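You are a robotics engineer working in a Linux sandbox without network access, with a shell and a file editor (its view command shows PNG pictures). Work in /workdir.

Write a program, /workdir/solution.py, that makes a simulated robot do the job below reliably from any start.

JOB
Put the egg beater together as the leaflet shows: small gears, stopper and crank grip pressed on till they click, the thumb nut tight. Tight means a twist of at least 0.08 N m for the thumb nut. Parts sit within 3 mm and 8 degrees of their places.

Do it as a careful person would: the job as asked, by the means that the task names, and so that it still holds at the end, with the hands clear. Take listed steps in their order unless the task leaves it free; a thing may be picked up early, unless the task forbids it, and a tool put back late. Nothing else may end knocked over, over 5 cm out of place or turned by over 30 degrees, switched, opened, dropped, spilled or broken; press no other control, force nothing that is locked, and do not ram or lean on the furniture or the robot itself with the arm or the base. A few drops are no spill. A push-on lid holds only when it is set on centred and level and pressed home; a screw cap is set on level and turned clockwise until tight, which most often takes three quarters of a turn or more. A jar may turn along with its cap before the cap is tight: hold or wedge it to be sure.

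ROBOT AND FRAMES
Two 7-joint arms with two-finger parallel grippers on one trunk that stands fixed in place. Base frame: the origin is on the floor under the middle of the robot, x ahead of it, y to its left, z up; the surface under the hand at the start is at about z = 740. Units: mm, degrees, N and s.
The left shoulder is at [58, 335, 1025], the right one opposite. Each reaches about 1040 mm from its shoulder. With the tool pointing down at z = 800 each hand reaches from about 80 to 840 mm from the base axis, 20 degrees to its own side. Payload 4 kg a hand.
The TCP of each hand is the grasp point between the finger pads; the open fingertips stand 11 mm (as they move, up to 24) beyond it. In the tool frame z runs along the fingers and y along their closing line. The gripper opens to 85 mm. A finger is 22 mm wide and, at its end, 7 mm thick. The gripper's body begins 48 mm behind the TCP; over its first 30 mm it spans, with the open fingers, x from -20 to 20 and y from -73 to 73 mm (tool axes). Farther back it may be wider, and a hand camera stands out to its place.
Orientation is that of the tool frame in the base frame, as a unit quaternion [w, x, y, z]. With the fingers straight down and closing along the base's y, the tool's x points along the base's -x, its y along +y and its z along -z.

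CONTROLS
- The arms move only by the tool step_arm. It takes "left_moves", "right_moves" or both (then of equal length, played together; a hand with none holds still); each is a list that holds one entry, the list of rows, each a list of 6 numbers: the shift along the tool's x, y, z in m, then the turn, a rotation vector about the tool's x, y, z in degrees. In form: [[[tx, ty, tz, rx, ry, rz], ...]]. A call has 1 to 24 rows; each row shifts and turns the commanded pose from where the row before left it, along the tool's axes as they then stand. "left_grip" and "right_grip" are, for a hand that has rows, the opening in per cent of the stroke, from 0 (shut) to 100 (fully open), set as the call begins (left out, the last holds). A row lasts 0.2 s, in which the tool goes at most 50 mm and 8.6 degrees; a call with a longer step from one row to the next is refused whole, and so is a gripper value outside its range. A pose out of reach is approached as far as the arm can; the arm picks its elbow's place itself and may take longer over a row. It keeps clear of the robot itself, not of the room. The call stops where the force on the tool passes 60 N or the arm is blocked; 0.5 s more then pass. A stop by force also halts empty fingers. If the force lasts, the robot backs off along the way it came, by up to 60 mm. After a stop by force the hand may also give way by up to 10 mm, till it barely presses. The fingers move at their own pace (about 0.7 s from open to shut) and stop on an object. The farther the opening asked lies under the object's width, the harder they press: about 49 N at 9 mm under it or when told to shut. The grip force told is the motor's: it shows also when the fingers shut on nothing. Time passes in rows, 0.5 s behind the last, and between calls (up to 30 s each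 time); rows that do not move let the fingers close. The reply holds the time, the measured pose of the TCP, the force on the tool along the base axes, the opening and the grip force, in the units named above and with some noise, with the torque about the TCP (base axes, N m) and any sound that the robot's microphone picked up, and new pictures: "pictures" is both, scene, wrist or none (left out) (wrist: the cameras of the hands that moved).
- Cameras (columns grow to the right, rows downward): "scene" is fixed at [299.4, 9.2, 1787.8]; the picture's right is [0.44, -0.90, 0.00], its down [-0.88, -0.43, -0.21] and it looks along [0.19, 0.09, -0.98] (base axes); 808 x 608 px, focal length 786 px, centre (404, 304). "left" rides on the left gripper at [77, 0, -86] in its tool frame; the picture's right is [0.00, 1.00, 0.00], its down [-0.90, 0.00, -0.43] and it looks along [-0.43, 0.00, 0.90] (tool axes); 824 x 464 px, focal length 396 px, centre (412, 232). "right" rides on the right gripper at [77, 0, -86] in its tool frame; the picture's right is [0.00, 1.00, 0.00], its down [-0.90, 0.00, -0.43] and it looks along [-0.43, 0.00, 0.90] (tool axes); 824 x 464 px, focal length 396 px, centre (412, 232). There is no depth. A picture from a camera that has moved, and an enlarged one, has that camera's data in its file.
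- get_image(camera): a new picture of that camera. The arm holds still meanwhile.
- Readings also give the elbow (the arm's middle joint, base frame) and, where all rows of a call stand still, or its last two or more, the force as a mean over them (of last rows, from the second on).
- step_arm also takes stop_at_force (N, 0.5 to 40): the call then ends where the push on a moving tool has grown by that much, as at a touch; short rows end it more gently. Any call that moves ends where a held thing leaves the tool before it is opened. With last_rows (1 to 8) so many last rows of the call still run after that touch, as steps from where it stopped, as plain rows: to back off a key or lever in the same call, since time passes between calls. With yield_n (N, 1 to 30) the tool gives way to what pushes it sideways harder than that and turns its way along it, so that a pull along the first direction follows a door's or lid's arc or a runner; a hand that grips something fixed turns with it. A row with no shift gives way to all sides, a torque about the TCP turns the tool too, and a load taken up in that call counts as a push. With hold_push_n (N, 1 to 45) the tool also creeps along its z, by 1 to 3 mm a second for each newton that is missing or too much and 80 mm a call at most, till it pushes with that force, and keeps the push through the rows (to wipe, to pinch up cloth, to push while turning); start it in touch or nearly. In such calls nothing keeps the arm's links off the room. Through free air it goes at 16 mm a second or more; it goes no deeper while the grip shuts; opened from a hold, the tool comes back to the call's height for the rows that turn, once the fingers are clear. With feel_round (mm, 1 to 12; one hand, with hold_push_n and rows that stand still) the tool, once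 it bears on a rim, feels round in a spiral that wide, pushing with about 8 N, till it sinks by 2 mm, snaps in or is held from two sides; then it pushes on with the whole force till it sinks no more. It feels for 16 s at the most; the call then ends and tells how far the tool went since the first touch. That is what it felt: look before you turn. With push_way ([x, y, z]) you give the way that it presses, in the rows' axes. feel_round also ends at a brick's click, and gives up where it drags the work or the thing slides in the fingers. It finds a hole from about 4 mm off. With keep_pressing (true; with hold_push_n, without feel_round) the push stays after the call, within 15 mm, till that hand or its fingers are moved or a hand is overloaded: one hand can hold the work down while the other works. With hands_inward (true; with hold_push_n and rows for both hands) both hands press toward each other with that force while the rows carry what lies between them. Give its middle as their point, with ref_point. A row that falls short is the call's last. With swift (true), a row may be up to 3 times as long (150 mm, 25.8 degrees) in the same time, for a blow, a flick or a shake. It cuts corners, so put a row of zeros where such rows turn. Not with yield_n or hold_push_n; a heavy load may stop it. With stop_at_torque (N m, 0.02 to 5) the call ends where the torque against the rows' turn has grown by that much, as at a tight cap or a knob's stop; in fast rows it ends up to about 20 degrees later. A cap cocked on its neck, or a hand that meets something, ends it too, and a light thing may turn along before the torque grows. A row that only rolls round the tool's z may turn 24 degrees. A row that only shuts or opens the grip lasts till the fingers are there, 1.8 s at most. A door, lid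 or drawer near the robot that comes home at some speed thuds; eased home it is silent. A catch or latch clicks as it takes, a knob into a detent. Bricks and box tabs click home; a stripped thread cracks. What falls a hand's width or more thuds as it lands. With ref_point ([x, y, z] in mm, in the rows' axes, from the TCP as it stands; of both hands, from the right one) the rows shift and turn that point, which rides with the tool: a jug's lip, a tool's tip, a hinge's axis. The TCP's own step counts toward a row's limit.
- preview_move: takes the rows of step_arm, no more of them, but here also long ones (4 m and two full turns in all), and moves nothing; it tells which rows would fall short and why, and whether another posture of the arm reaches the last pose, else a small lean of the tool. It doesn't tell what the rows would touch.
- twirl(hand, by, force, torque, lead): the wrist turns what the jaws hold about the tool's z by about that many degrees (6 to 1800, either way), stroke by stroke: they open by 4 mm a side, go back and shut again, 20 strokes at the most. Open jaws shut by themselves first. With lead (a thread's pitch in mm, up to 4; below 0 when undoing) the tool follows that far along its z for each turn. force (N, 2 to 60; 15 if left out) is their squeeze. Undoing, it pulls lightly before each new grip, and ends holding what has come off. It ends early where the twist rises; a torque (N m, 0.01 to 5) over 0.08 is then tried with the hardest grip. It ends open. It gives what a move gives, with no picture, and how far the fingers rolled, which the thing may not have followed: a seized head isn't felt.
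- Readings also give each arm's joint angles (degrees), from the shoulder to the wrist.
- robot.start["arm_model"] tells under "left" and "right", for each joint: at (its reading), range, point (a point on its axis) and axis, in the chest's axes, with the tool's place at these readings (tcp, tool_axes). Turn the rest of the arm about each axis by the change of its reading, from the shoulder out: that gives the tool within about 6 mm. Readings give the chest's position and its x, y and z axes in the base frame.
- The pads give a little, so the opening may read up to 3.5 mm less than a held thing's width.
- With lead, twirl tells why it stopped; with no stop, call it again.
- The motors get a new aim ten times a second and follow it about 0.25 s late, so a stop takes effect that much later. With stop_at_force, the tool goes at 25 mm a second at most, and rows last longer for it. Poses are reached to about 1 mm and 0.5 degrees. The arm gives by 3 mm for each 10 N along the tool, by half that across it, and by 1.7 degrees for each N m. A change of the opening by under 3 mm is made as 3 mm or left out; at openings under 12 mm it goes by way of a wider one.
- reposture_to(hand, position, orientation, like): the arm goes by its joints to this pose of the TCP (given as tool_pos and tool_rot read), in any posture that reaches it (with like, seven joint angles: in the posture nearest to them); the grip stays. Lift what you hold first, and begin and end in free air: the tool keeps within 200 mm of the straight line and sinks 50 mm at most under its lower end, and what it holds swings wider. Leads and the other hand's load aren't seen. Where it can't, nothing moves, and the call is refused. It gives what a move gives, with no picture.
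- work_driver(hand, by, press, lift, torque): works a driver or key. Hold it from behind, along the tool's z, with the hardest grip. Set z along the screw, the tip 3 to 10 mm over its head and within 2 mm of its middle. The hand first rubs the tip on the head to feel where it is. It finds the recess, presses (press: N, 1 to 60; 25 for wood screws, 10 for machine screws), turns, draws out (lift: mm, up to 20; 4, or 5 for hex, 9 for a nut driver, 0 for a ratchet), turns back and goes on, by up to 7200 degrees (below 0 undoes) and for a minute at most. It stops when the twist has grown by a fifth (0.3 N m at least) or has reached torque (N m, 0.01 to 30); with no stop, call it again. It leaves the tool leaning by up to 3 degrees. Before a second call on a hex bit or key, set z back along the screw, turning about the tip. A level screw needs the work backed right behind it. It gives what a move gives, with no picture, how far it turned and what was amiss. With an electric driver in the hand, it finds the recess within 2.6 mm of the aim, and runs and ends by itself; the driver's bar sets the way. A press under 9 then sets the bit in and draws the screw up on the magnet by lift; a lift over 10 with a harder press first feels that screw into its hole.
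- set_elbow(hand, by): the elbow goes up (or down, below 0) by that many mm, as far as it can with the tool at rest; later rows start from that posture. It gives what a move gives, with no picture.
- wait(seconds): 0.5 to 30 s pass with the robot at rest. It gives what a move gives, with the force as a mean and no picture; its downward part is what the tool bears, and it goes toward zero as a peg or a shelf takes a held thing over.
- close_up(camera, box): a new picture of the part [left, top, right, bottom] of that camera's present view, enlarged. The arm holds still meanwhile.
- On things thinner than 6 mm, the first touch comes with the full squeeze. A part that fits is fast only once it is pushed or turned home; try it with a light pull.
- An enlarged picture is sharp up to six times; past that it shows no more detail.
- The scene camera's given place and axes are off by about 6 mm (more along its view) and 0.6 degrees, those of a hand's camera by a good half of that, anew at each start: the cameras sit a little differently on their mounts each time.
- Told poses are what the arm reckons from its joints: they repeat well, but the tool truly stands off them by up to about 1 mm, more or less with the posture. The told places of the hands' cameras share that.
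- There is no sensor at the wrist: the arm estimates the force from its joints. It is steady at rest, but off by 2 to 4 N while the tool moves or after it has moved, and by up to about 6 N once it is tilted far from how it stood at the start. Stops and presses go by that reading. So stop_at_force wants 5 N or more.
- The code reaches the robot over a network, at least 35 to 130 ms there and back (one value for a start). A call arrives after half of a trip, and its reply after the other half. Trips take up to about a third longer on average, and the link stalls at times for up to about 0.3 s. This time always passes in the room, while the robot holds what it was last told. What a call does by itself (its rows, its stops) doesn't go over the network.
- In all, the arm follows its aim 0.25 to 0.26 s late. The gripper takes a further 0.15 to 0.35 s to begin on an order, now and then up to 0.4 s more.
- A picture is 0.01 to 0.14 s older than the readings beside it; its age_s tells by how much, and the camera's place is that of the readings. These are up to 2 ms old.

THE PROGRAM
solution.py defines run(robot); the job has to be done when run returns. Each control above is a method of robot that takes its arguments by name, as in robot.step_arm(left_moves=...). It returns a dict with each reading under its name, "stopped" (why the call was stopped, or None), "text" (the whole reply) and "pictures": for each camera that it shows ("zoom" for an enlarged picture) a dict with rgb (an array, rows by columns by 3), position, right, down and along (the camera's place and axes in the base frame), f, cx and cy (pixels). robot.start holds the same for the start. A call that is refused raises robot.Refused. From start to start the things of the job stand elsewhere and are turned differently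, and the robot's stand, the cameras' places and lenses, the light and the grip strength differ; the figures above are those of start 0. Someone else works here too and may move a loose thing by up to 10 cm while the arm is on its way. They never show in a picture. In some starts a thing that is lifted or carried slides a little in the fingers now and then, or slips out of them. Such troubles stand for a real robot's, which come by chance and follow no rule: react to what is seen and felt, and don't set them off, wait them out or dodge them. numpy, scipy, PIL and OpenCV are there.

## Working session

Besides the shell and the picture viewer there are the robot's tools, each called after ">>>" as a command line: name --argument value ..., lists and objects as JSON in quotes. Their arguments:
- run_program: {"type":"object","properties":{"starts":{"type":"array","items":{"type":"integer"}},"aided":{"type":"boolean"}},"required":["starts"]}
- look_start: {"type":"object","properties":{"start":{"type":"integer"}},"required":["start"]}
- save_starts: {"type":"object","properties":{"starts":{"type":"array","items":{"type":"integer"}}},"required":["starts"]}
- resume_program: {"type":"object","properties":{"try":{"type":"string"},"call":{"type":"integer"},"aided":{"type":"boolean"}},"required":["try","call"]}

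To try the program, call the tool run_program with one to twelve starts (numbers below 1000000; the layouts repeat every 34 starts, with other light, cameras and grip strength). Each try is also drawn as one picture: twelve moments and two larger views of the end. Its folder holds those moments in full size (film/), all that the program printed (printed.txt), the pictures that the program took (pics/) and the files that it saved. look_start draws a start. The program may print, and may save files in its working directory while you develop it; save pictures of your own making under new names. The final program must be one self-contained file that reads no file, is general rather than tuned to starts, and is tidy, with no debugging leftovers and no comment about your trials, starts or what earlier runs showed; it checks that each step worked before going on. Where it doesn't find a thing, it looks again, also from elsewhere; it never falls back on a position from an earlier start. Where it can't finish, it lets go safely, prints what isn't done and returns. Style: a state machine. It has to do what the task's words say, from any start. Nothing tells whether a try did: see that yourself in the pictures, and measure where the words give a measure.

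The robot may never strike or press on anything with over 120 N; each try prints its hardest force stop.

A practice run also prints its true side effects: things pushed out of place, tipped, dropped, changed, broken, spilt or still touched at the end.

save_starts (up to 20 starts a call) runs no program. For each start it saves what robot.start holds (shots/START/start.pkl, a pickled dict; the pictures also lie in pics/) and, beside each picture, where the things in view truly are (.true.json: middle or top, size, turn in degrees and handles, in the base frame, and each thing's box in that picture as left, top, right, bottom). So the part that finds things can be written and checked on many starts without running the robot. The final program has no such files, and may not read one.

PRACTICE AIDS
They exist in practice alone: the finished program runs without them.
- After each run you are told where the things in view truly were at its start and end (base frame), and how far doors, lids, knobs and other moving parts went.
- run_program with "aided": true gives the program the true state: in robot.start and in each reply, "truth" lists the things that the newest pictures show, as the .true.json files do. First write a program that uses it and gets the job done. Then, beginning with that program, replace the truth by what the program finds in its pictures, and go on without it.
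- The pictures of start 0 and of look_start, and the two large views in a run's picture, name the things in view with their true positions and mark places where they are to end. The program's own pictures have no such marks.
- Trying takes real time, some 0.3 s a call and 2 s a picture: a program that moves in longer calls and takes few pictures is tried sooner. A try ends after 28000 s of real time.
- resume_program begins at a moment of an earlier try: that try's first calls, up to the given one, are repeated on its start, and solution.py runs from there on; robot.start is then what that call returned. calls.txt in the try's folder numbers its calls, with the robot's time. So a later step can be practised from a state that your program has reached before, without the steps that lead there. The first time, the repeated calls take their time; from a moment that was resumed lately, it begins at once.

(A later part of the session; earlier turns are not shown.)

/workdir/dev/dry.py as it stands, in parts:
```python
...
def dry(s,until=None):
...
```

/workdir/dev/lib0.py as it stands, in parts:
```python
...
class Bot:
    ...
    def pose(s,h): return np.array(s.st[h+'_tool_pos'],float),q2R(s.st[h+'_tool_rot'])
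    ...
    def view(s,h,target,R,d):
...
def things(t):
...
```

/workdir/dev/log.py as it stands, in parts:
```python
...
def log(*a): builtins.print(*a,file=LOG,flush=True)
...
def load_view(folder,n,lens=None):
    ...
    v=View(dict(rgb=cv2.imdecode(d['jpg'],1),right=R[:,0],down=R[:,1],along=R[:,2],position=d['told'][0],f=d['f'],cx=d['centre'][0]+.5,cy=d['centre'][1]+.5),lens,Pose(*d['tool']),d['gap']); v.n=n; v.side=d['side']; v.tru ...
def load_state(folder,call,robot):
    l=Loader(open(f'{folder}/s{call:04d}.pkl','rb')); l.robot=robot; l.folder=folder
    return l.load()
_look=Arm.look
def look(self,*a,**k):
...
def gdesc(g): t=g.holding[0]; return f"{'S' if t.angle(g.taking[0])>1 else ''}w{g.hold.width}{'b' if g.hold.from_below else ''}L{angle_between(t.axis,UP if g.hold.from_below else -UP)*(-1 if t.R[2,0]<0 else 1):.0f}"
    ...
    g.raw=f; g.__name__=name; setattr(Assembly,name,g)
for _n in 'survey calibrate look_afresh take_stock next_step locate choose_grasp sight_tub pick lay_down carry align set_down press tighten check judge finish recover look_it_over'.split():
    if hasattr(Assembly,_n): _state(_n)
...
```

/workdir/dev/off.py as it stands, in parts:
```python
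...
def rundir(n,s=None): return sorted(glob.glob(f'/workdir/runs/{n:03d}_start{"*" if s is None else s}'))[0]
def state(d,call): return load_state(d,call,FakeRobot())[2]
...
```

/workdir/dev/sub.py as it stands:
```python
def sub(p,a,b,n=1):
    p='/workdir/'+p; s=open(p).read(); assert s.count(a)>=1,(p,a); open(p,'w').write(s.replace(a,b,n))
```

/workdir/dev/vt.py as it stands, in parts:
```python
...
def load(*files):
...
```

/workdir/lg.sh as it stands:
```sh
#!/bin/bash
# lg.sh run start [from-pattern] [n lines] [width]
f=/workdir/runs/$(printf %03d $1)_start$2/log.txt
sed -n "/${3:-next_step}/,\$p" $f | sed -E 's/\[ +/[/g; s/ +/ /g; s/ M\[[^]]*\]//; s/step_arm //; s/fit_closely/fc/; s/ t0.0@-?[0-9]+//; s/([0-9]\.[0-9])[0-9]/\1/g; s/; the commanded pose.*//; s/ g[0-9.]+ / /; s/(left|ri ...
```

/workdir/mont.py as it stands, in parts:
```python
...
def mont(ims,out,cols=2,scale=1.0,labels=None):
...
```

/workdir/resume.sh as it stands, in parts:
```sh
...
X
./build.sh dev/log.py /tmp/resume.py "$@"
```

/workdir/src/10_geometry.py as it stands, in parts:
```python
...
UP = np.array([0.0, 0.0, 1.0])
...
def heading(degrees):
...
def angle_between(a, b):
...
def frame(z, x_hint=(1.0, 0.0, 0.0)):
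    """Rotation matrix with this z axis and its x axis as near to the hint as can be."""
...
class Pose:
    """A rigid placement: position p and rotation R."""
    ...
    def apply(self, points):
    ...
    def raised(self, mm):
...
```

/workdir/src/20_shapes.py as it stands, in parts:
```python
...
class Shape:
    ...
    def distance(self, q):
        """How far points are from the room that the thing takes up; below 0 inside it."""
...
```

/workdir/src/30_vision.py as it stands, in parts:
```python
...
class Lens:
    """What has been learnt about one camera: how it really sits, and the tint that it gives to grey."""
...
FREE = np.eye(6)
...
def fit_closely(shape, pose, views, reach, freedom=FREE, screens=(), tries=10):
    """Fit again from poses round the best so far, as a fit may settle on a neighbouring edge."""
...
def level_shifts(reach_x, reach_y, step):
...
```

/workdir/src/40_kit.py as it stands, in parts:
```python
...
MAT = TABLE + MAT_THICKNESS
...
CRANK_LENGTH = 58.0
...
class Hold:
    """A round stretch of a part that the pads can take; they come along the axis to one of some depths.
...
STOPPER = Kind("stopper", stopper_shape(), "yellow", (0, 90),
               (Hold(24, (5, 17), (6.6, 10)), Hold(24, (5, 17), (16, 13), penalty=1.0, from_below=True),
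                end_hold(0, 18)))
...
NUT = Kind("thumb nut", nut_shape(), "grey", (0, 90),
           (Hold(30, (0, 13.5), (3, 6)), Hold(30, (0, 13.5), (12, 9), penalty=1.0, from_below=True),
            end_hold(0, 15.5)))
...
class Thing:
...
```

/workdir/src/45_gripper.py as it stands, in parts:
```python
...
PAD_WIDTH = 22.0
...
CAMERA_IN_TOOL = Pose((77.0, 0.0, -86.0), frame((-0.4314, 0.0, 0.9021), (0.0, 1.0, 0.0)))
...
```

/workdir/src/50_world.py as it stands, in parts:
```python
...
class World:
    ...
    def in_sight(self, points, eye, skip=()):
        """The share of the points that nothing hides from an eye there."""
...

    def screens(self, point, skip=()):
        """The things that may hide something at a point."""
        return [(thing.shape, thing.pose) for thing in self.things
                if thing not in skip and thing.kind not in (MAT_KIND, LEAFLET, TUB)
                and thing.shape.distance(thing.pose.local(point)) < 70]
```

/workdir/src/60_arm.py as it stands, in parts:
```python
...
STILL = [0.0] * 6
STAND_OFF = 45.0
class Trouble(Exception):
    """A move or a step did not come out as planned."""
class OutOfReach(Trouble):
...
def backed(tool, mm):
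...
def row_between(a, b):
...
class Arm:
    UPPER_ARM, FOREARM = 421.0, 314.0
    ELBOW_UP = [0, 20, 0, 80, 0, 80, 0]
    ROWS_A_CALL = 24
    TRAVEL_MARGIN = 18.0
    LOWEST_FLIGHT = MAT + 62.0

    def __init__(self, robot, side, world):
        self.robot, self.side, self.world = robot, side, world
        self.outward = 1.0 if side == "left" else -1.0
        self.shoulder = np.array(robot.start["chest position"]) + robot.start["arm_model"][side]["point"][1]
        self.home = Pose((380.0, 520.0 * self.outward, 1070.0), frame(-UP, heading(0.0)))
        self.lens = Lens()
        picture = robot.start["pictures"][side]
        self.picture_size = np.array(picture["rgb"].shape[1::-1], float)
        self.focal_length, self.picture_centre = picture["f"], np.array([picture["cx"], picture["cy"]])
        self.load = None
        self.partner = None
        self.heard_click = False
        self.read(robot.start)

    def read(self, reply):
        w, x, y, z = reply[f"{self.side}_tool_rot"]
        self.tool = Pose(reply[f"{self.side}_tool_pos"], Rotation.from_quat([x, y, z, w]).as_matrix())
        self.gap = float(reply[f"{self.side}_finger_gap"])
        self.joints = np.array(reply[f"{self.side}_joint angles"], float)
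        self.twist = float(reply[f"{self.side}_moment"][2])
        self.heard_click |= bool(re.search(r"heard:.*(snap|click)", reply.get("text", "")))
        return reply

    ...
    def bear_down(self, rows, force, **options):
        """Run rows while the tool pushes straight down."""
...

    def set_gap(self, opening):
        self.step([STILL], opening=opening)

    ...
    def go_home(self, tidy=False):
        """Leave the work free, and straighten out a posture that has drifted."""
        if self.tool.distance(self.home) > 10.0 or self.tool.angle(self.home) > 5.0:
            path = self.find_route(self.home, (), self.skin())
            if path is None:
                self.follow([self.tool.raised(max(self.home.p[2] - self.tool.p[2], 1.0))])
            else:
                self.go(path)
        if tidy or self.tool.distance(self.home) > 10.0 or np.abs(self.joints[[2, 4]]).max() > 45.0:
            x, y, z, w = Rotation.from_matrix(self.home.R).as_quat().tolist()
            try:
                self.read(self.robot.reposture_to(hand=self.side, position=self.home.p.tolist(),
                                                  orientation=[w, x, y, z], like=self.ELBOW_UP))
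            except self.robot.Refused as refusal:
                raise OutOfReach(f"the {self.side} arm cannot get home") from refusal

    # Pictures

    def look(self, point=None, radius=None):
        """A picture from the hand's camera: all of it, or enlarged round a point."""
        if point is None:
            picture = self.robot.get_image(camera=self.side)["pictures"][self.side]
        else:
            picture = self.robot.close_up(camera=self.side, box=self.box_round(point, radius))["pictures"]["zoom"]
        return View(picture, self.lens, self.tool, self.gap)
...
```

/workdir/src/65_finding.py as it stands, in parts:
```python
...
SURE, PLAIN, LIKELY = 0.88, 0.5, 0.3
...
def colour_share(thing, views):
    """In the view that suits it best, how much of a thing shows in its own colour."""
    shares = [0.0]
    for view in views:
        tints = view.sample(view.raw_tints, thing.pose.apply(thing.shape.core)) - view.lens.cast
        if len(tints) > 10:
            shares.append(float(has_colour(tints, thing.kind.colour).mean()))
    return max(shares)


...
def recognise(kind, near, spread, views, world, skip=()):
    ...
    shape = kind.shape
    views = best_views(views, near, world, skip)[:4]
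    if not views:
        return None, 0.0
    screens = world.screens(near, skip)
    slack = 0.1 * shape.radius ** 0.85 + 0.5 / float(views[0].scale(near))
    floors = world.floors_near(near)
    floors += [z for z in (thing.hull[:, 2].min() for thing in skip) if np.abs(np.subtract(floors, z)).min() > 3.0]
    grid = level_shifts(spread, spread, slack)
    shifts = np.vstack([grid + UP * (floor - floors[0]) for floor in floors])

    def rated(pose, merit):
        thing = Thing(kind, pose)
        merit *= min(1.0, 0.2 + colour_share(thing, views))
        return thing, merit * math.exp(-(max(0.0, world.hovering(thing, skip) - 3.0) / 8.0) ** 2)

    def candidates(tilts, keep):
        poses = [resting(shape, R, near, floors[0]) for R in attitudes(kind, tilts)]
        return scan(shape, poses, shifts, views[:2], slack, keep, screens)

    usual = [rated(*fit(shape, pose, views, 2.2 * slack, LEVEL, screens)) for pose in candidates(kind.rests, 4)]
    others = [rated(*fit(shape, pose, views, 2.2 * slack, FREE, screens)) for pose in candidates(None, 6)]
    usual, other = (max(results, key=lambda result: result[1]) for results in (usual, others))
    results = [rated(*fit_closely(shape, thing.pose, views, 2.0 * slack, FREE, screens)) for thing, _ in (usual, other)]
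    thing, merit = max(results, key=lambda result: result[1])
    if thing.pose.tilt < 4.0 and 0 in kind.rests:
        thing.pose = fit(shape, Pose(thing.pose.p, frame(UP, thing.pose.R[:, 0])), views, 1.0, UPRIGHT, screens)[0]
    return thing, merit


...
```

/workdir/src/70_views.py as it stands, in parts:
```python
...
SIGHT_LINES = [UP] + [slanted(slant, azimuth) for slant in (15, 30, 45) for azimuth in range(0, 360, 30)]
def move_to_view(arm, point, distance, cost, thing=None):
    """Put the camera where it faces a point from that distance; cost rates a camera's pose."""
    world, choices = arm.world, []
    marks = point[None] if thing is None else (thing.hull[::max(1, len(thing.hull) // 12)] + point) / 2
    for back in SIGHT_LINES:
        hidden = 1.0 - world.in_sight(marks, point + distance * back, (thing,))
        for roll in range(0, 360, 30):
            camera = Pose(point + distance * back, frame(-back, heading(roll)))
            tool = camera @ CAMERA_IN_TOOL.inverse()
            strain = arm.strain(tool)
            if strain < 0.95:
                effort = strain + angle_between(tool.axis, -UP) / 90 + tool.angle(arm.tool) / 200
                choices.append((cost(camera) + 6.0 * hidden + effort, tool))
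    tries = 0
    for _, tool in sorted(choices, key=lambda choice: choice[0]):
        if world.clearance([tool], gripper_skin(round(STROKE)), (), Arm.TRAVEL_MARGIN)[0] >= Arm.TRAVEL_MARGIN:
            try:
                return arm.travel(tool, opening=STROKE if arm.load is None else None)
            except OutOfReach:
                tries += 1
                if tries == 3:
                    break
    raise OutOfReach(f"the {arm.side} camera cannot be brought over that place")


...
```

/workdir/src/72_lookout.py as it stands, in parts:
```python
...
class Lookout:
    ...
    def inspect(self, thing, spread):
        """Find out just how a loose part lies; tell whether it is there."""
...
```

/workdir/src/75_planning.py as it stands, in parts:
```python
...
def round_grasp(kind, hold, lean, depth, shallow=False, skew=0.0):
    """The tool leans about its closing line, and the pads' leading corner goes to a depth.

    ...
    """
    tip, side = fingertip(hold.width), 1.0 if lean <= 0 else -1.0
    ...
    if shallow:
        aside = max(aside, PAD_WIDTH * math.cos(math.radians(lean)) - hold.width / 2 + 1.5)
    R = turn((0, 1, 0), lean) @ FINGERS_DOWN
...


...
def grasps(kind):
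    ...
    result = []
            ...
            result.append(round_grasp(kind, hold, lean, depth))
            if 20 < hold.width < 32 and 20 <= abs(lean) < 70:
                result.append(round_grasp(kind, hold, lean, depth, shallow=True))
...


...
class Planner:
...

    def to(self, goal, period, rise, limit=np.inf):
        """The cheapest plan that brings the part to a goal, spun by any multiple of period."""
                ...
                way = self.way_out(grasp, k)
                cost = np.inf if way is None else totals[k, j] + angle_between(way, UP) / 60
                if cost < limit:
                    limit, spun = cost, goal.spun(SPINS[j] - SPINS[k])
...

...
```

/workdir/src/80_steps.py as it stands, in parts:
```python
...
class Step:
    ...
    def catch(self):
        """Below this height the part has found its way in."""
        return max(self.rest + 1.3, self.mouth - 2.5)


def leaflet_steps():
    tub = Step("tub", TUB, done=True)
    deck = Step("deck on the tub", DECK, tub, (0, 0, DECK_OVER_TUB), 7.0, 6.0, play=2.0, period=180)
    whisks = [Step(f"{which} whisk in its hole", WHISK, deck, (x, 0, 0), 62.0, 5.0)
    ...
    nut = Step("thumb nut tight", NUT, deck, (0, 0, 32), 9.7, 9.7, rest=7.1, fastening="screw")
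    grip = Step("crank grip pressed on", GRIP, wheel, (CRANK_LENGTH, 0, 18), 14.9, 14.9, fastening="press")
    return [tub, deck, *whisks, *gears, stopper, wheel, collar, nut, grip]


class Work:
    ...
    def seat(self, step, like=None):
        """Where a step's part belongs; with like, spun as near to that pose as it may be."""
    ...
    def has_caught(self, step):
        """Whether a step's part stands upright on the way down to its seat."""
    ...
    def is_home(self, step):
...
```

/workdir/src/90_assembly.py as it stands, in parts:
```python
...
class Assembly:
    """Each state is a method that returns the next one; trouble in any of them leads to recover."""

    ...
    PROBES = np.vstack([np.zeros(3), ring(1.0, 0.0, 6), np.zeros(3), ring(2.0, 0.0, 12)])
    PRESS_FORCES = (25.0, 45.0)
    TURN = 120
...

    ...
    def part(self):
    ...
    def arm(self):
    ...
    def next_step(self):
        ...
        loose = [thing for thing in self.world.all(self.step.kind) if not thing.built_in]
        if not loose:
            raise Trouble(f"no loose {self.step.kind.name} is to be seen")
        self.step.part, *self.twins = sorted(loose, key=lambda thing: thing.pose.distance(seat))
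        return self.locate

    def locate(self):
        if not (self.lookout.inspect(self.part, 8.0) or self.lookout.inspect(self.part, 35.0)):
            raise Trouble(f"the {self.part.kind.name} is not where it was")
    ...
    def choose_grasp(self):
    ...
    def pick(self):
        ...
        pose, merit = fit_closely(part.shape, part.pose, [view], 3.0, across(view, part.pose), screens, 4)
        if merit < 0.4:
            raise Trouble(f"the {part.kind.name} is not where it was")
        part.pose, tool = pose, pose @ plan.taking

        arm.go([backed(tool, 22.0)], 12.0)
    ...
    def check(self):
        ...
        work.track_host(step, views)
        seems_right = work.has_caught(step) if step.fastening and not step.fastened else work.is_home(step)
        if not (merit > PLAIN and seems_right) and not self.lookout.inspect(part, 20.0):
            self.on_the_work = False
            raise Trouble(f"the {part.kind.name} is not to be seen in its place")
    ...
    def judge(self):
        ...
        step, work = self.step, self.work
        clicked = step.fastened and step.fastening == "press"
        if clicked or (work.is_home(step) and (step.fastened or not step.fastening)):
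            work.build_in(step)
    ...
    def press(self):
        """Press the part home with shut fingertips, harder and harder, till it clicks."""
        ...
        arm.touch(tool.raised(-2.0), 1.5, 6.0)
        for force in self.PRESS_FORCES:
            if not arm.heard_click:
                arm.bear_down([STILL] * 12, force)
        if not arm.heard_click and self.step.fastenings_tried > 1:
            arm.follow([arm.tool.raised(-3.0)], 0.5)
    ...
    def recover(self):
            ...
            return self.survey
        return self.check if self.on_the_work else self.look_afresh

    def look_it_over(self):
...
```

```bash
cd /workdir; sed -n 76,122p src/30_vision.py
```

```text
        mask = np.zeros(self.rgb.shape[:2], np.uint8)
        for points in point_sets:
            points = points[self.camera.local(points)[:, 2] > 5.0]
            if len(points) > 2:
                cv2.fillConvexPoly(mask, cv2.convexHull(np.rint(self.project(points)).astype(np.int32)), 1)
        return cv2.dilate(mask, disc(grow)) > 0

    def fingers(self):
        return self.cover([self.tool.apply(box_skin(low, high, 15.0)) for low, high in finger_blocks(self.gap)], 3)

    def raw_tints(self):
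        """Per pixel, how much redder and how much yellower it is than it is green and blue."""
        red, green, blue = cv2.split(cv2.GaussianBlur(np.log(self.rgb.astype(np.float32) + 8.0), (0, 0), 1.0))
        return np.dstack([red - green, green - blue]).astype(np.float16)

    @property
    def tints(self):
        return self.raw_tints - self.lens.cast.astype(np.float32)

    def sample(self, picture, points):
        """A picture's values at those points that are in the frame and not behind the fingers."""
        points = points[self.frames(points)]
        column, row = np.rint(self.project(points[~self.fingers_hide(points)])).astype(int).T
        return picture[row, column].astype(float)

    def level(self, n):
        """The picture at 1 / 2**n of its size, on a scale that evens out light and shade."""
        if not self.levels:
            self.levels.append(cv2.GaussianBlur(np.log(self.rgb.astype(np.float32) + 30.0), (0, 0), 0.8))
        while len(self.levels) <= n:
            self.levels.append(cv2.pyrDown(self.levels[-1]))
        return self.levels[n]

    @functools.lru_cache(maxsize=6)
    def edge_map(self, n, spread):
        """For each direction, how clearly an edge runs that way within spread of a pixel of level n."""
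        slopes = [cv2.Sobel(self.level(n), cv2.CV_32F, *way, scale=0.25) for way in ((1, 0), (0, 1))]
        dx, dy = (cv2.transform(slope, GREY_AND_TINTS) for slope in slopes)
        xx, yy, xy = (cv2.transform(a * b, np.ones((1, 4))) for a, b in ((dx, dx), (dy, dy), (dx, dy)))
        strength = np.hypot(xx - yy, 2 * xy)
        strength /= strength + 0.06 ** 2
        normal = 0.5 * np.arctan2(2 * xy, xx - yy)
        layers = np.stack([cv2.GaussianBlur(
            cv2.dilate(strength * cv2.pow(np.sin(normal - k * math.pi / DIRECTIONS), 12), disc(spread - 1)),
            (0, 0), 0.8) for k in range(DIRECTIONS)])
```

```bash
cd /workdir; cat > dev/x1.py <<'E'
import sys; sys.path.insert(0,'dev')
from sub import sub
sub('src/80_steps.py','(CRANK_LENGTH, 0, 18), 14.9, 14.9','(CRANK_LENGTH, 0, 20), 12.9, 12.9')
sub('src/80_steps.py','''        return max(self.rest + 1.3, self.mouth - 2.5)
''','''        return max(self.rest + 1.3, self.mouth - 2.5)

    @property
    def clicked(self):
        return self.fastened and self.fastening == "press"
''')
# finding
sub('src/65_finding.py','''    """In the view that suits it best, how much of a thing shows in its own colour."""
    shares = [0.0]''','''    """In the two views that suit it best, how much of a thing shows in its own colour."""
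    shares = []''')
sub('src/65_finding.py','    return max(shares)\n','    return float(np.mean(sorted(shares)[-2:] or [0.0]))\n')
sub('src/65_finding.py','''    grid = level_shifts(spread, spread, slack)
''','''    floors.sort(key=lambda z: abs(z - near[2]))
    grid = level_shifts(spread, spread, slack)
''')
sub('src/65_finding.py','''    results = [rated(*fit_closely(shape, thing.pose, views, 2.0 * slack, FREE, screens)) for thing, _ in (usual, other)]
    thing, merit''','''    results = [rated(*fit_closely(shape, thing.pose, views, 2.0 * slack, FREE, screens))
               for thing in (usual[0], other[0], *skip)]
    thing, merit''')
# world
sub('src/50_world.py','''    def screens(self''','''    def shows(self, thing, eye):
        """The share of a thing that other things do not hide from an eye there."""
        hull = thing.hull
        return self.in_sight((hull[::max(1, len(hull) // 12)] + thing.middle) / 2, eye, (thing,))

    def screens(self''')
# views
sub('src/70_views.py','''    """Put the camera where it faces a point from that distance; cost rates a camera's pose."""
    world, choices = arm.world, []
    marks = point[None] if thing is None else (thing.hull[::max(1, len(thing.hull) // 12)] + point) / 2
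    for back in SIGHT_LINES:
        hidden = 1.0 - world.in_sight(marks, point + distance * back, (thing,))
        for roll in range(0, 360, 30):
            camera = Pose(point + distance * back, frame(-back, heading(roll)))
''','''    """Put the camera where it faces a point from that distance, or farther if it must; cost rates a camera's pose."""
    world, choices = arm.world, []
    for back, farther in itertools.product(SIGHT_LINES, (0.0, 50.0, 110.0) if thing else (0.0,)):
        eye = point + (distance + farther) * back
        hidden = 1.0 - (world.shows(thing, eye) if thing else world.in_sight(point[None], eye))
        for roll in range(0, 360, 30):
            camera = Pose(eye, frame(-back, heading(roll)))
''')
sub('src/70_views.py','cost(camera) + 6.0 * hidden + effort,','cost(camera) + 6.0 * hidden + effort + farther / 35,')
# planning
sub('src/75_planning.py','aside = max(aside, PAD_WIDTH * math.cos(math.radians(lean)) - hold.width / 2 + 1.5)','aside = max(aside, PAD_WIDTH * math.cos(math.radians(lean)) - hold.width / 2 + 1.5, -2.6)')
sub('src/75_planning.py','if 20 < hold.width < 32 and 20 <= abs(lean) < 70:','if 20 < hold.width < 32 and abs(lean) >= 20:')
sub('src/40_kit.py','Hold(24, (5, 17), (16, 13), penalty','Hold(24, (5, 17), (16, 13, 21), penalty')
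sub('src/40_kit.py','Hold(30, (0, 13.5), (12, 9), penalty','Hold(30, (0, 13.5), (12, 9, 18), penalty')
sub('src/75_planning.py','''    def to(self, goal, period''','''    def hidden(self, tool):
        """The share of the part that the camera cannot see as the fingers stand before it."""
        return 1.0 - self.world.shows(self.thing, backed(self.pose @ tool, STAND_OFF).apply(CAMERA_IN_TOOL.p))

    def to(self, goal, period''')
sub('src/75_planning.py','''                cost = np.inf if way is None else totals[k, j] + angle_between(way, UP) / 60
''','''                if way is None:
                    continue
                cost = totals[k, j] + angle_between(way, UP) / 60 + 1.5 * self.hidden(grasp.taking[k])
''')
# arm
sub('src/60_arm.py','''        self.twist = float''','''        self.force = np.array(reply[f"{self.side}_contact_force"], float)
        self.twist = float''')
sub('src/60_arm.py','''    def set_gap(''','''    def press(self, forces):
        """Push down with one force after another till something clicks, steering against the arm's bending aside."""
        touch, calm = self.tool, self.force
        for force in forces:
            if not self.heard_click:
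                aim = touch.p + self.GIVE_ASIDE * (self.force - calm)
                self.bear_down([row_between(self.tool, Pose((*aim[:2], self.tool.p[2]), touch.R))] + [STILL] * 4, force)

    def set_gap(''')
sub('src/60_arm.py','''    LOWEST_FLIGHT = MAT + 62.0
''','''    LOWEST_FLIGHT = MAT + 62.0
    GIVE_ASIDE = 0.12
''')
sub('src/60_arm.py','''        self.lens = Lens()
''','''        self.outstretched = Pose((600.0, 520.0 * self.outward, 1180.0), frame((1.0, 0.0, -0.6), UP))
        self.lens = Lens()
''')
s=open('src/60_arm.py').read(); a=s.index('            x, y, z, w = Rotation.from_matrix(self.home.R)'); b=s.index('    # Pictures')
s=s[:a]+'''            if not self.reposture(self.home) and self.reposture(self.outstretched):
                self.reposture(self.home)
        if self.tool.distance(self.home) > 10.0:
            raise OutOfReach(f"the {self.side} arm cannot get home")

    def reposture(self, pose):
        x, y, z, w = Rotation.from_matrix(pose.R).as_quat().tolist()
        with contextlib.suppress(self.robot.Refused):
            self.read(self.robot.reposture_to(hand=self.side, position=pose.p.tolist(), orientation=[w, x, y, z],
                                              like=self.ELBOW_UP))
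            return True
        return False

'''+s[b:]; open('src/60_arm.py','w').write(s)
# assembly
A='src/90_assembly.py'
sub(A,'PRESS_FORCES = (25.0, 45.0)','PRESS_FORCES = (11.0, 18.0, 25.0, 32.0, 39.0, 45.0, 45.0)')
sub(A,'''        for force in self.PRESS_FORCES:
            if not arm.heard_click:
                arm.bear_down([STILL] * 12, force)
''','''        arm.press(self.PRESS_FORCES)
''')
sub(A,'''        if merit < 0.4:
            raise Trouble(f"the {part.kind.name} is not where it was")
        part.pose, tool = pose, pose @ plan.taking
''','''        if merit > 0.4:
            part.pose, tool = pose, pose @ plan.taking
        elif self.world.shows(part, view.camera.p) > 0.6:
            raise Trouble(f"the {part.kind.name} is not where it was")
''')
sub(A,'''        if not loose:
            raise Trouble(f"no loose {self.step.kind.name} is to be seen")
        self.step.part,''','''        if not loose:
            return self.search_seat
        self.step.part,''')
sub(A,'''    def locate(self):
''','''    def search_seat(self):
        """A part that is nowhere on the table may be in its place already."""
        step = self.step
        step.part = Thing(step.kind, self.work.seat(step).raised(step.rest))
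        if not self.lookout.inspect(step.part, 20.0):
            raise Trouble(f"no loose {step.kind.name} is to be seen")
        self.world.things.append(step.part)
        return self.judge

    def locate(self):
''')
sub(A,'''        seems_right = work.has_caught(step) if step.fastening and not step.fastened else work.is_home(step)
        if not (merit > PLAIN and seems_right) and not self.lookout.inspect(part, 20.0):
''','''        seems_right = merit > PLAIN and (work.has_caught(step) if step.fastening else work.is_home(step))
        if step.clicked and not seems_right:
            part.pose = work.seat(step, part.pose)
        elif not seems_right and not self.lookout.inspect(part, 20.0):
''')
sub(A,'''        clicked = step.fastened and step.fastening == "press"
        if clicked or (''','''        if step.clicked or (''')
sub(A,'''        return self.check if self.on_the_work else self.look_afresh
''','''        if self.on_the_work:
            return self.check
        return self.next_step if isinstance(self.trouble, OutOfReach) and step.setbacks < 3 else self.look_afresh
''')
sub('dev/log.py','next_step locate','next_step search_seat locate')
sub('dev/log.py',"    return l.load()\n_look","    name,nv,job=l.load()\n    for a in job.arms: a.force=np.zeros(3); a.outstretched=Arm(robot,a.side,job.world).outstretched\n    for s,t in zip(job.work.steps,leaflet_steps()): s.seat,s.entry,s.mouth=t.seat,t.entry,t.mouth\n    return name,nv,job\n_look")
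E
python3 dev/x1.py && python3 dev/names.py; cat resume.sh dev/dry.py; cat > dev/x2.py <<'E'
exec(open('/workdir/dev/off.py').read())
d=rundir(24,4); job=state(d,447); t=time.time()
print(job.choose_grasp.raw(job).__name__,job.plan.cost,gdesc(job.plan.grasp),job.relaying,time.time()-t)
E
python3 dev/x2.py 2>&1 | tail -3
```

```text
unused ['__matmul__']
long []
#!/bin/bash
# usage: resume.sh runs/NNN_startS CALL [dev files]; then call resume_program(try, CALL)
cd /workdir; d=$1; c=$2; shift; shift
cat > /tmp/resume.py <<X

def run(robot):
    folder='/workdir/$d'; open('parent.txt','w').write(folder); CALLS[0]=$c
    spy=Spy(robot); spy.start=dict(robot.start)
    name,NV[0],job=load_state(folder,$c,spy)
    try: job.go_on(getattr(job,name))
    except Exception: log(traceback.format_exc()); builtins.print(traceback.format_exc()[-300:])
    log('real',time.time()-T0)
X
./build.sh dev/log.py /tmp/resume.py "$@"
# dry run of the planner: dry.py [layouts...]
exec(open('/workdir/dev/off.py').read())
def world(s):
    job=Assembly(FakeRobot(s)); job.world.things=[Thing(KINDS[n],Pose(p,R)) for n,p,R in pickle.load(open(f'/workdir/dev/worlds/{s:02d}.pkl','rb'))]
    job.work.steps[0].part=job.world.the(TUB); return job
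def dry(s,until=None):
    job=world(s); out=f'{s}'; t0=time.time()
    while True:
        try: nxt=Assembly.__dict__['next_step'].raw(job)
        except Trouble: out+=' | MISSING '+job.step.kind.name; job.step.done=True; job.step.part=Thing(job.step.kind,job.work.seat(job.step)); continue
        if job.step is None: break
        if until and until in job.step.name: return job
        st=job.step; out+=f' |{st.kind.name.split()[-1][:2]}'
        for _ in range(4):
            try: nxt=Assembly.__dict__['choose_grasp'].raw(job)
            except Trouble: out+=' NONE'; job.part.pose=job.work.seat(st); break
            if nxt.__name__=='locate': out+=' twin'; continue
            p=job.plan; job.part.pose=p.goal
            if p.cost>4.5 or job.relaying or p.way_out[2]<.99: out+=f" {'R' if job.relaying else ''}{p.arm.side[0]}{gdesc(p.grasp)}:{p.cost:.1f}{'' if p.way_out[2]>.99 else 'w'}"
            if not job.relaying: break
        job.relaying=False
        if st.fastening=='press' and not plan_presses(job.arms,job.part,st.host.part): out+=' NOPRESS'
        if st.fastening=='screw' and not plan_strokes(job.arms,job.part,job.TURN): out+=' NOSTROKE'
        job.work.build_in(st)
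    print(out,f't{time.time()-t0:.0f}',flush=True)
if __name__=='__main__' and sys.argv[0].endswith('dry.py'):
    for s in sys.argv[1:]: dry(int(s))
pick 6.561760205256693 w24bL80 True 5.14791464805603
```

```bash
cd /workdir; cat > dev/x1.py <<'E'
import sys; sys.path.insert(0,'dev')
from sub import sub
sub('dev/log.py',"a.outstretched=Arm(robot,a.side,job.world).outstretched","a.outstretched=Arm(FakeStart,a.side,job.world).outstretched")
sub('dev/log.py',"def load_state(","class FakeStart: start=pickle.load(open('/workdir/shots/0/start.pkl','rb'))\ndef load_state(")
sub('src/90_assembly.py','step.part = Thing(step.kind, self.work.seat(step).raised(step.rest))','step.part, self.twins = Thing(step.kind, self.work.seat(step).raised(step.rest)), []')
sub('dev/dry.py',"""        try: nxt=Assembly.__dict__['next_step'].raw(job)
        except Trouble: out""","""        nxt=Assembly.__dict__['next_step'].raw(job)
        if nxt.__name__=='search_seat': out""")
E
python3 dev/x1.py; ./resume.sh runs/024_start11 333; ls runs/024_start11/s0333.pkl
```

```text
2559 solution.py
runs/024_start11/s0333.pkl
```

>>> resume_program --try "024_start11" --call 333 --aided true

```text
start 11: the program ran to its end; ended at 976 s after 292 calls; force stops 0; side effects: none; picture: runs/025_start11/film.png
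truly, at the start (base frame, mm): beater tub middle [746.0, -98.0, 788.0], turned -89.0 degrees; gear deck middle [699.0, 89.0, 774.0], turned 94.0 degrees; whisk head middle [505.0, -246.0, 767.0], turned 114.0 degrees; whisk head middle [578.0, -87.0, 767.0], turned -122.0 degrees; crank wheel middle [526.0, 204.0, 764.0], turned -31.0 degrees; steel collar middle [641.0, -145.0, 751.0], turned 79.0 degrees; small gear middle [744.0, -453.0, 754.0], turned -25.0 degrees; small gear middle [785.0, -338.0, 752.0], turned -169.0 degrees; thumb nut middle [564.0, -344.0, 756.0], turned 21.0 degrees; crank grip middle [551.0, -288.0, 758.0], turned -81.0 degrees; filler stopper middle [416.0, 34.0, 749.0], turned -21.0 degrees; whisk stand middle [709.0, -324.0, 782.0], turned -89.0 degrees; red napkin middle [656.0, -622.0, 756.0], its own corners [[617.0, -650.0, 741.0], [561.0, -584.0, 741.0], [637.0, -526.0, 750.0], [766.0, -711.0, 741.0]], 27% lying open; egg beater board middle [605.0, -91.0, 744.0], turned -89.0 degrees
truly, at the end (base frame, mm): beater tub middle [747.0, -97.0, 788.0], turned -89.0 degrees; gear deck middle [748.0, -97.0, 848.0], turned 91.0 degrees; whisk head middle [804.0, -214.0, 776.0], turned -46.0 degrees; whisk head middle [746.0, -58.0, 812.0], turned 125.0 degrees; crank wheel middle [751.0, -79.0, 859.0], turned 81.0 degrees; steel collar middle [641.0, -145.0, 751.0], turned 79.0 degrees; small gear middle [816.0, -236.0, 754.0], turned -9.0 degrees; small gear middle [746.0, -54.0, 845.0], turned 147.0 degrees; thumb nut middle [564.0, -344.0, 756.0], turned 21.0 degrees; crank grip middle [552.0, -289.0, 758.0], turned -77.0 degrees; filler stopper middle [787.0, -27.0, 837.0], turned 178.0 degrees; red napkin middle [656.0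, -622.0, 756.0], its own corners [[617.0, -650.0, 741.0], [561.0, -584.0, 741.0], [637.0, -526.0, 750.0], [766.0, -711.0, 741.0]], 27% lying open; egg bread half middle [480.0, -815.0, 748.0], turned -86.0 degrees
Not done: crank wheel on the post; collar on the post; thumb nut tight; crank grip pressed on. The last trouble: the left arm was stopped in row 5 (left hand): the held thing left the tool; the commanded pose is now the measured one.
```

```bash
cd /workdir; ./lg.sh 25 11 '==' 120 150
```

```text
== judge @333 t498 second small gear pressed on offset [0.2 0.5] tilt 0.5 fastened True
== locate @333 t498 stopper pressed in 
 #336 reposture_to REFUSED it found no way there; nothing moved
 recognise stopper v72,73 0.6 [417. 35.2 740.7] t6.6@-154 y3.6
== pick @344 t521 stopper pressed in right cost 1.7 w24L20 relay False way [0. 0. 1.] tool-tilt 14
 #349 r {'g': 40.0} -> [415.2 -121.8 901.9] F[0.2 3.5 -0.7] gap 34.0 
 #350 r {'g': 40.0} -> [428.8 34. 818.5] F[3. 3.1 0.2] gap 34.0 
 fc stopper v74 f3 [418.3 35.0 740.7] t6.6@-154 y-1.4 d[1.3 -0.2 0.0] a4.9 ok 0.6
 #353 r {'stop_at_f': 9.0} -> [417.5 33.3 774.2] F[2.7 2.5 0.4] gap 34.0 
 #354 r {'g': 0.0} -> [417.5 33.5 774.2] F[2.5 2.2 0.4] gap 23.3 
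== align @357 t542 stopper pressed in 
 fc stopper v75 f5 [785.3 -24.2 839.0] t6.5@-135 y-133.4 d[0.1 1.5 -2.8 ] a30.7 ok 0.9
 fc deck v76 f3 [747.5 -96.7 833. ] y91.0 d[0.6 -0.2 0. ] a0.3 ok 0.9
 fit deck v76 f4 [747.5 -96.6 833.2] y91.0 d[0.0 0.1 0.2] a0.0 ok 0.9
 height 8.0
 #366 r {'stop_at_f': 8.0} -> [786.4 -26.8 863.5] F[0. 1.2 3.6] gap 24.1 
 height -1.0
 #367 r {'g': 40.0} -> [786.5 -27. 859.9] F[0.4 2. -0.1] gap 34.4 
== check @368 t557 stopper pressed in 
 fc deck v77,78 f3 [747.1 -96.8 833. ] y91.1 d[-0.3 -0.2 0. ] a0.1 ok 0.8
 fit deck v77,78 f4 [747.2 -96.9 832.5] y91.1 d[0.0 -0.0 -0.4] a0.0 ok 0.8
 fc stopper v77,78 f6 [786.3 -26.5 828.1] t2.4@-86 y-133.6 d[0.6 0.9 1.6] a2.2 ok 0.9
== judge @374 t564 stopper pressed in offset [0.7 0.6] tilt 2.4 fastened False
== press @374 t564 stopper pressed in 
 #376 r {'g': 0.0} -> [788.2 -25.7 897.7] F[0.4 1.7 1.3] gap 0.0 
 #378 r {'stop_at_f': 6.0} -> [788.6 -26.2 873.4] F[-1.2 0.5 4. ] gap 0.0 
 #379 r {'hold_push': 11.0} -> [790.2 -25.9 872.9] F[-0.5 -0.4 9.6] gap 0.0 
 #380 r {'hold_push': 18.0} -> [790.6 -25.7 872.6] F[1.4 0. 17.3] gap 0.0 
 #381 r {'hold_push': 25.0} -> [791.4 -25.9 872.1] F[3.5 -0.5 24.7] gap 0.0 
 #382 r {'hold_push': 32.0} -> [790.9 -26.1 871.4] F[4.3 0.3 31.2] gap 0.0 heard: snap
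== check @383 t591 stopper pressed in 
 fc deck v79,80 f3 [745.3 -97.5 833. ] y91.3 d[-1.8 -0.6 0. ] a0.2 ok 0.7
 fit deck v79,80 f4 [745.3 -97.5 832.5] y91.3 d[0.0 0.0 -0.4] a0.0 ok 0.7
 fc stopper v79,80 f6 [783.9 -27.1 827.6] t2.2@-77 y-133.5 d[-0.3 -0.1 -0.5] a0.4 ok 0.9
== judge @389 t597 stopper pressed in offset [0.4 0.0] tilt 2.2 fastened True
== locate @389 t597 crank wheel on the post 
 recognise crank wheel v81,82 0.8 [510.4 214.4 748.4] y-30.6
== pick @397 t612 crank wheel on the post left cost 3.1 w30L30 relay False way [0. 0. 1.] tool-tilt 30
 #399 l {'g': 47.1} -> [538.6 215.3 825.9] F[-0.7 0.5 -0.8] gap 39.6 
 fc crank wheel v83 f3 [510.2 213.4 748.4] y-30.7 d[-0.2 -0.9 -0. ] a0.0 ok 0.9
 #402 l {'stop_at_f': 9.0} -> [516.1 214.4 787.7] F[-1.1 0.4 -0.7] gap 39.6 
 #403 l {'stop_at_f': 9.0} -> [515. 213.1 785.2] F[-0.6 1.3 -0.6] gap 39.6 
 #404 l {'g': 0.0} -> [515.1 212.6 786. ] F[-0.8 0.5 -1. ] gap 30.0 
== align @408 t633 crank wheel on the post 
 fc crank wheel v84 f5 [744.7 -96.0 881.2] t1.4@-68 y92.2 d[-1.1 1.0 -1.7] a1.6 ok 0.7
 fc deck v85 f3 [746.6 -97.4 833. ] y92.0 d[1.2 0.0 0. ] a0.7 ok 0.9
 fit deck v85 f4 [746.6 -97.4 832.9] y92.0 d[0.0 -0.0 -0.0] a0.0 ok 0.9
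 height 41.3
 #414 l {'stop_at_f': 8.0} -> [744.4 -93.6 904.9] F[-0.8 1.7 0.5] gap 30.0 
 height 28.8
 #418 l {'stop_at_f': 8.0} -> [745.8 -94.4 890.1] F[-0.9 1.5 1.1] gap 30.0 TOUCH 
 height 14.0
 #419 l {'stop_at_f': 8.0} -> [745.5 -93.6 890. ] F[0. 1.4 0.9] gap 30.0 TOUCH 
 height 13.9
 #420 l {'stop_at_f': 12.0} -> [745.6 -93.7 890. ] F[-1.2 1.3 1.9] gap 30.0 TOUCH 
 height 13.9
 #421 l {'g': 47.1} -> [745.4 -92.8 889.5] F[-1.1 0.9 0. ] gap 40.3 
== check @422 t661 crank wheel on the post 
 fc deck v86,87 f3 [745.6 -96.5 833. ] y91.3 d[-1.0 0.9 0. ] a0.7 ok 0.9
 fit deck v86,87 f4 [745.6 -96.5 833.0] y91.3 d[-0. 0. 0.0] a0.0 ok 0.9
 fc crank wheel v86,87 f6 [745.5 -95.8 850.9 ] t6.7@-76 y90.5 d[-0.8 1.0 -0.1] a7.0 ok 0.8
 recognise crank wheel v88,89 0.8 [745.7 -96.0 851.3 ] t6.6@-76 y90.4
== judge @436 t686 crank wheel on the post offset [0.5 14.2] tilt 6.6 fastened False
== pick @436 t686 crank wheel on the post right cost 2.5 w30L30 relay False way [0. 0. 1.] tool-tilt 34
 #438 r {'g': 47.1} -> [728.7 -124.3 926. ] F[1.6 2.3 1.2] gap 40.3 
 fc crank wheel v90 f3 [745.4 -95.3 851.3] t6.6@-76 y90.5 d[-0.2 0.6 0.0] a0.1 ok 0.9
 #441 r {'stop_at_f': 9.0} -> [743.2 -103.5 888.4] F[2.2 0.5 1.2] gap 40.3 
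 #442 r {'g': 0.0} -> [743.4 -104.9 889.6] F[2.8 -1. 1.9] gap 28.9 
== align @445 t704 crank wheel on the post 
 fc crank wheel v91 f5 [744.3 -96.1 883.9] t1.1@-129 y90.8 d[-1.4 0.6 0.4] a1.0 ok 0.8
 fc deck v92 f3 [745.7 -96.6 833. ] y90.8 d[0.1 -0.0 0. ] a0.4 ok 0.8
 fit deck v92 f4 [745.7 -96.6 832.9] y90.9 d[0. 0.0 -0.0] a0.0 ok 0.8
 height 40.3
 #451 r {'stop_at_f': 8.0} -> [744.2 -101. 906.4] F[1.3 1.1 0.6] gap 28.9 
 height 30.7
 #455 r {'stop_at_f': 8.0} -> [743.9 -101.8 893.3] F[1.6 0.6 1.7] gap 28.9 TOUCH 
 height 17.6
 #456 r {'stop_at_f': 8.0} -> [743.5 -101.2 892.9] F[1.4 0.2 1. ] gap 28.9 TOUCH 
 height 17.2
 #457 r {'stop_at_f': 12.0} -> [744.1 -101.7 891.5] F[1.9 0.9 -1.8] gap 28.9 TOUCH 
 height 15.8
 #458 r {'g': 47.1} -> [744.1 -101.7 891.7] F[2. 1. -1.3] gap 40.0 
== check @459 t734 crank wheel on the post 
 fc deck v93,94 f3 [746.8 -97.1 833. ] y91.1 d[1.1 -0.5 0. ] a0.2 ok 0.9
 fit deck v93,94 f4 [746.8 -97.1 833.3] y91.1 d[0.0 -0.0 0.3] a0.0 ok 0.9
 fc crank wheel v93,94 f6 [746.6 -96.7 841.5] t3.3@-79 y88.9 d[-0.8 1.0 -11.6] a4.0 ok 0.8
 recognise crank wheel v95,96 0.8 [747.2 -96.6 841.1] y88.7
== judge @471 t755 crank wheel on the post offset [0.7 3.7] tilt 0.0 fastened False
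== pick @471 t756 crank wheel on the post right cost 2.7 w30L-30 relay False way [0. 0. 1.] tool-tilt 30
 #474 r {'g': 47.1} -> [721.2 -102.9 928.8] F[1. 2. 0.3] gap 39.6 
 #475 r {'g': 47.1} -> [727.3 -116.3 917.4] F[2.2 1.7 -0.2] gap 39.6 
 fc crank wheel v97 f3 [746.9 -97.5 841.0] y88.3 d[-0.4 -0.9 -0.1] a0.4 ok 0.4
 #478 r {'stop_at_f': 9.0} -> [742.3 -101.1 879.9] F[1.4 0.3 2.4] gap 39.6 
 #479 r {'g': 0.0} -> [743. -101.1 880.7] F[2. 0.2 4.5] gap 29.2 
== align @482 t776 crank wheel on the post 
 fc crank wheel v98 f5 [746.0 -97.0 885.0] y89.0 d[-0.7 0.6 1.0] a2.1 ok 0.8
 fc deck v99 f3 [745.2 -96.7 833. ] y90.8 d[-1.6 0.4 0. ] a0.2 ok 0.7
 fit deck v99 f4 [745.1 -96.8 833.1] y90.9 d[-0.1 -0.1 0.1] a0.0 ok 0.7
 height 40.5
 #488 r {'stop_at_f': 8.0} -> [742.6 -101.2 906.4] F[1.7 -0.2 0.2] gap 29.2 
 height 30.5
 #492 r {'stop_at_f': 8.0} -> [742.7 -101.4 880.8] F[0.7 1.2 3.4] gap 29.2 
 #493 r {'stop_at_f': 8.0} -> [742.9 -101.7 879.4] F[-0.2 0.6 9.6] gap 29.2 
 height 3.6
 #494 r {'g': 47.1} -> [742.5 -101.9 879.9] F[2.1 1.3 0. ] gap 40.0 
== check @495 t804 crank wheel on the post 
 fc deck v100,101 f3 [745.3 -95.8 833. ] y91.0 d[0.2 0.9 0. ] a0.1 ok 0.8
 fit deck v100,101 f4 [745.3 -95.8 833.0] y91.0 d[-0.0 0.0 0.0] a0.0 ok 0.8
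 fc crank wheel v100,101 f6 [745.5 -95.8 841.1] t2.3@-93 y90.8 d[-0.4 0.1 0.4] a1.8 ok 0.8
 recognise crank wheel v102,103 0.8 [745.7 -96.6 840.8] y91.0
== judge @507 t827 crank wheel on the post offset [0.8 3.8] tilt 0.0 fastened False
== pick @507 t827 crank wheel on the post right cost 3.3 w30L30 relay False way [0. 0. 1.] tool-tilt 30
 #509 r {'g': 47.1} -> [738.4 -123.6 918.5] F[2.7 0.5 1.9] gap 40.3 
 fc crank wheel v104 f3 [745.3 -96.7 840.8] y90.9 d[-0.4 -0.1 -0. ] a0.0 ok 0.7
 #512 r {'stop_at_f': 9.0} -> [744.2 -102.2 879. ] F[0.2 0.6 1.1] gap 40.3 
 #513 r {'g': 0.0} -> [744.5 -102.2 879. ] F[1.9 0.4 1.4] gap 29.2 
== align @516 t845 crank wheel on the post 
 fc crank wheel v105 f5 [744.5 -95.5 884.3] t1.0@-124 y89.9 d[-1.4 0.3 0.8] a1.5 ok 0.8
 fc deck v106 f3 [745.3 -96.8 833. ] y91.0 d[-0.0 -0.9 0. ] a0.0 ok 0.8
 fit deck v106 f4 [745.3 -96.7 832.9] y91.0 d[0. 0.0 -0.0] a0.0 ok 0.8
```

```bash
cd /workdir; cat > dev/x1.py <<'E'
exec(open('/workdir/dev/off.py').read())
d=rundir(25,11)
for n in (79,84,86,93,100,107):
    v=load_view(d,n)
    print(v.n,[(t['name'][:5],t['centre'],t['yaw'],t.get('tilt')) for t in v.truth if any(k in t['name'] for k in ('whisk h','gear','wheel'))])
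V=[load_view(d,n) for n in (85,88,89,95,96,102)]
mont([v.rgb for v in V],'/workdir/v/a.png',2,0.9,[v.n for v in V])
E
python3 dev/x1.py 2>&1 | sed 's/\.0//g' | cut -c1-400; grep -E "#41[5-9]|#420|#45[5-7]" runs/025_start11/log.txt | cut -c1-220
```

```text
79 [('gear ', [747, -98, 848], 91, 0), ('whisk', [747, -141, 810], 136, 0), ('whisk', [746, -68, 813], 128, 13), ('crank', [527, 204, 764], -31, 0), ('small', [747, -141, 843], 106, 0), ('small', [746, -60, 846], 150, 13)]
84 [('gear ', [747, -98, 848], 91, 0), ('whisk', [747, -141, 810], 136, 0), ('whisk', [746, -68, 813], 128, 13), ('crank', [744, -78, 898], 91, 0), ('small', [747, -141, 843], 106, 0), ('small', [746, -60, 846], 150, 13)]
86 [('gear ', [747, -97, 848], 91, 0), ('whisk', [747, -140, 810], 136, 0), ('whisk', [746, -66, 813], 127, 12), ('crank', [747, -80, 870], 90, 7), ('small', [747, -140, 843], 106, 0), ('small', [746, -58, 845], 149, 12)]
93 [('gear ', [748, -98, 848], 91, 0), ('whisk', [804, -214, 776], -46, 130), ('whisk', [747, -60, 812], 126, 9), ('crank', [748, -80, 859], 89, 3), ('small', [816, -236, 754], -9, 130), ('small', [747, -54, 845], 148, 9)]
100 [('gear ', [746, -96, 848], 91, 0), ('whisk', [804, -214, 776], -46, 130), ('whisk', [746, -58, 812], 125, 8), ('crank', [746, -79, 858], 91, 2), ('small', [816, -236, 754], -9, 130), ('small', [746, -53, 845], 147, 8)]
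107 [('gear ', [746, -98, 848], 91, 0), ('whisk', [804, -214, 776], -46, 130), ('whisk', [746, -59, 812], 125, 7), ('crank', [746, -80, 858], 91, 2), ('small', [816, -236, 754], -9, 130), ('small', [746, -54, 845], 147, 7)]
   #418 step_arm l {'stop_at_f': 8.0} -> [745.8 -94.4 890.1] F[-0.9  1.5  1.1] M[-0.08 -0.03  0.18] gap 30.0 g46.6 TOUCH 
   #419 step_arm l {'stop_at_f': 8.0} -> [745.5 -93.6 890. ] F[0.  1.4 0.9] M[-0.16  0.05  0.11] gap 30.0 g47.3 TOUCH 
   #420 step_arm l {'stop_at_f': 12.0} -> [745.6 -93.7 890. ] F[-1.2  1.3  1.9] M[-0.15 -0.05  0.14] gap 30.0 g46.7 TOUCH 
   #455 step_arm r {'stop_at_f': 8.0} -> [ 743.9 -101.8  893.3] F[1.6 0.6 1.7] M[-0.17  0.06  0.23] gap 28.9 g46.4 TOUCH 
   #456 step_arm r {'stop_at_f': 8.0} -> [ 743.5 -101.2  892.9] F[1.4 0.2 1. ] M[-0.01  0.01  0.32] gap 28.9 g46.9 TOUCH 
   #457 step_arm r {'stop_at_f': 12.0} -> [ 744.1 -101.7  891.5] F[ 1.9  0.9 -1.8] M[-0.17 -0.05  0.22] gap 28.9 g46.8 TOUCH 
```

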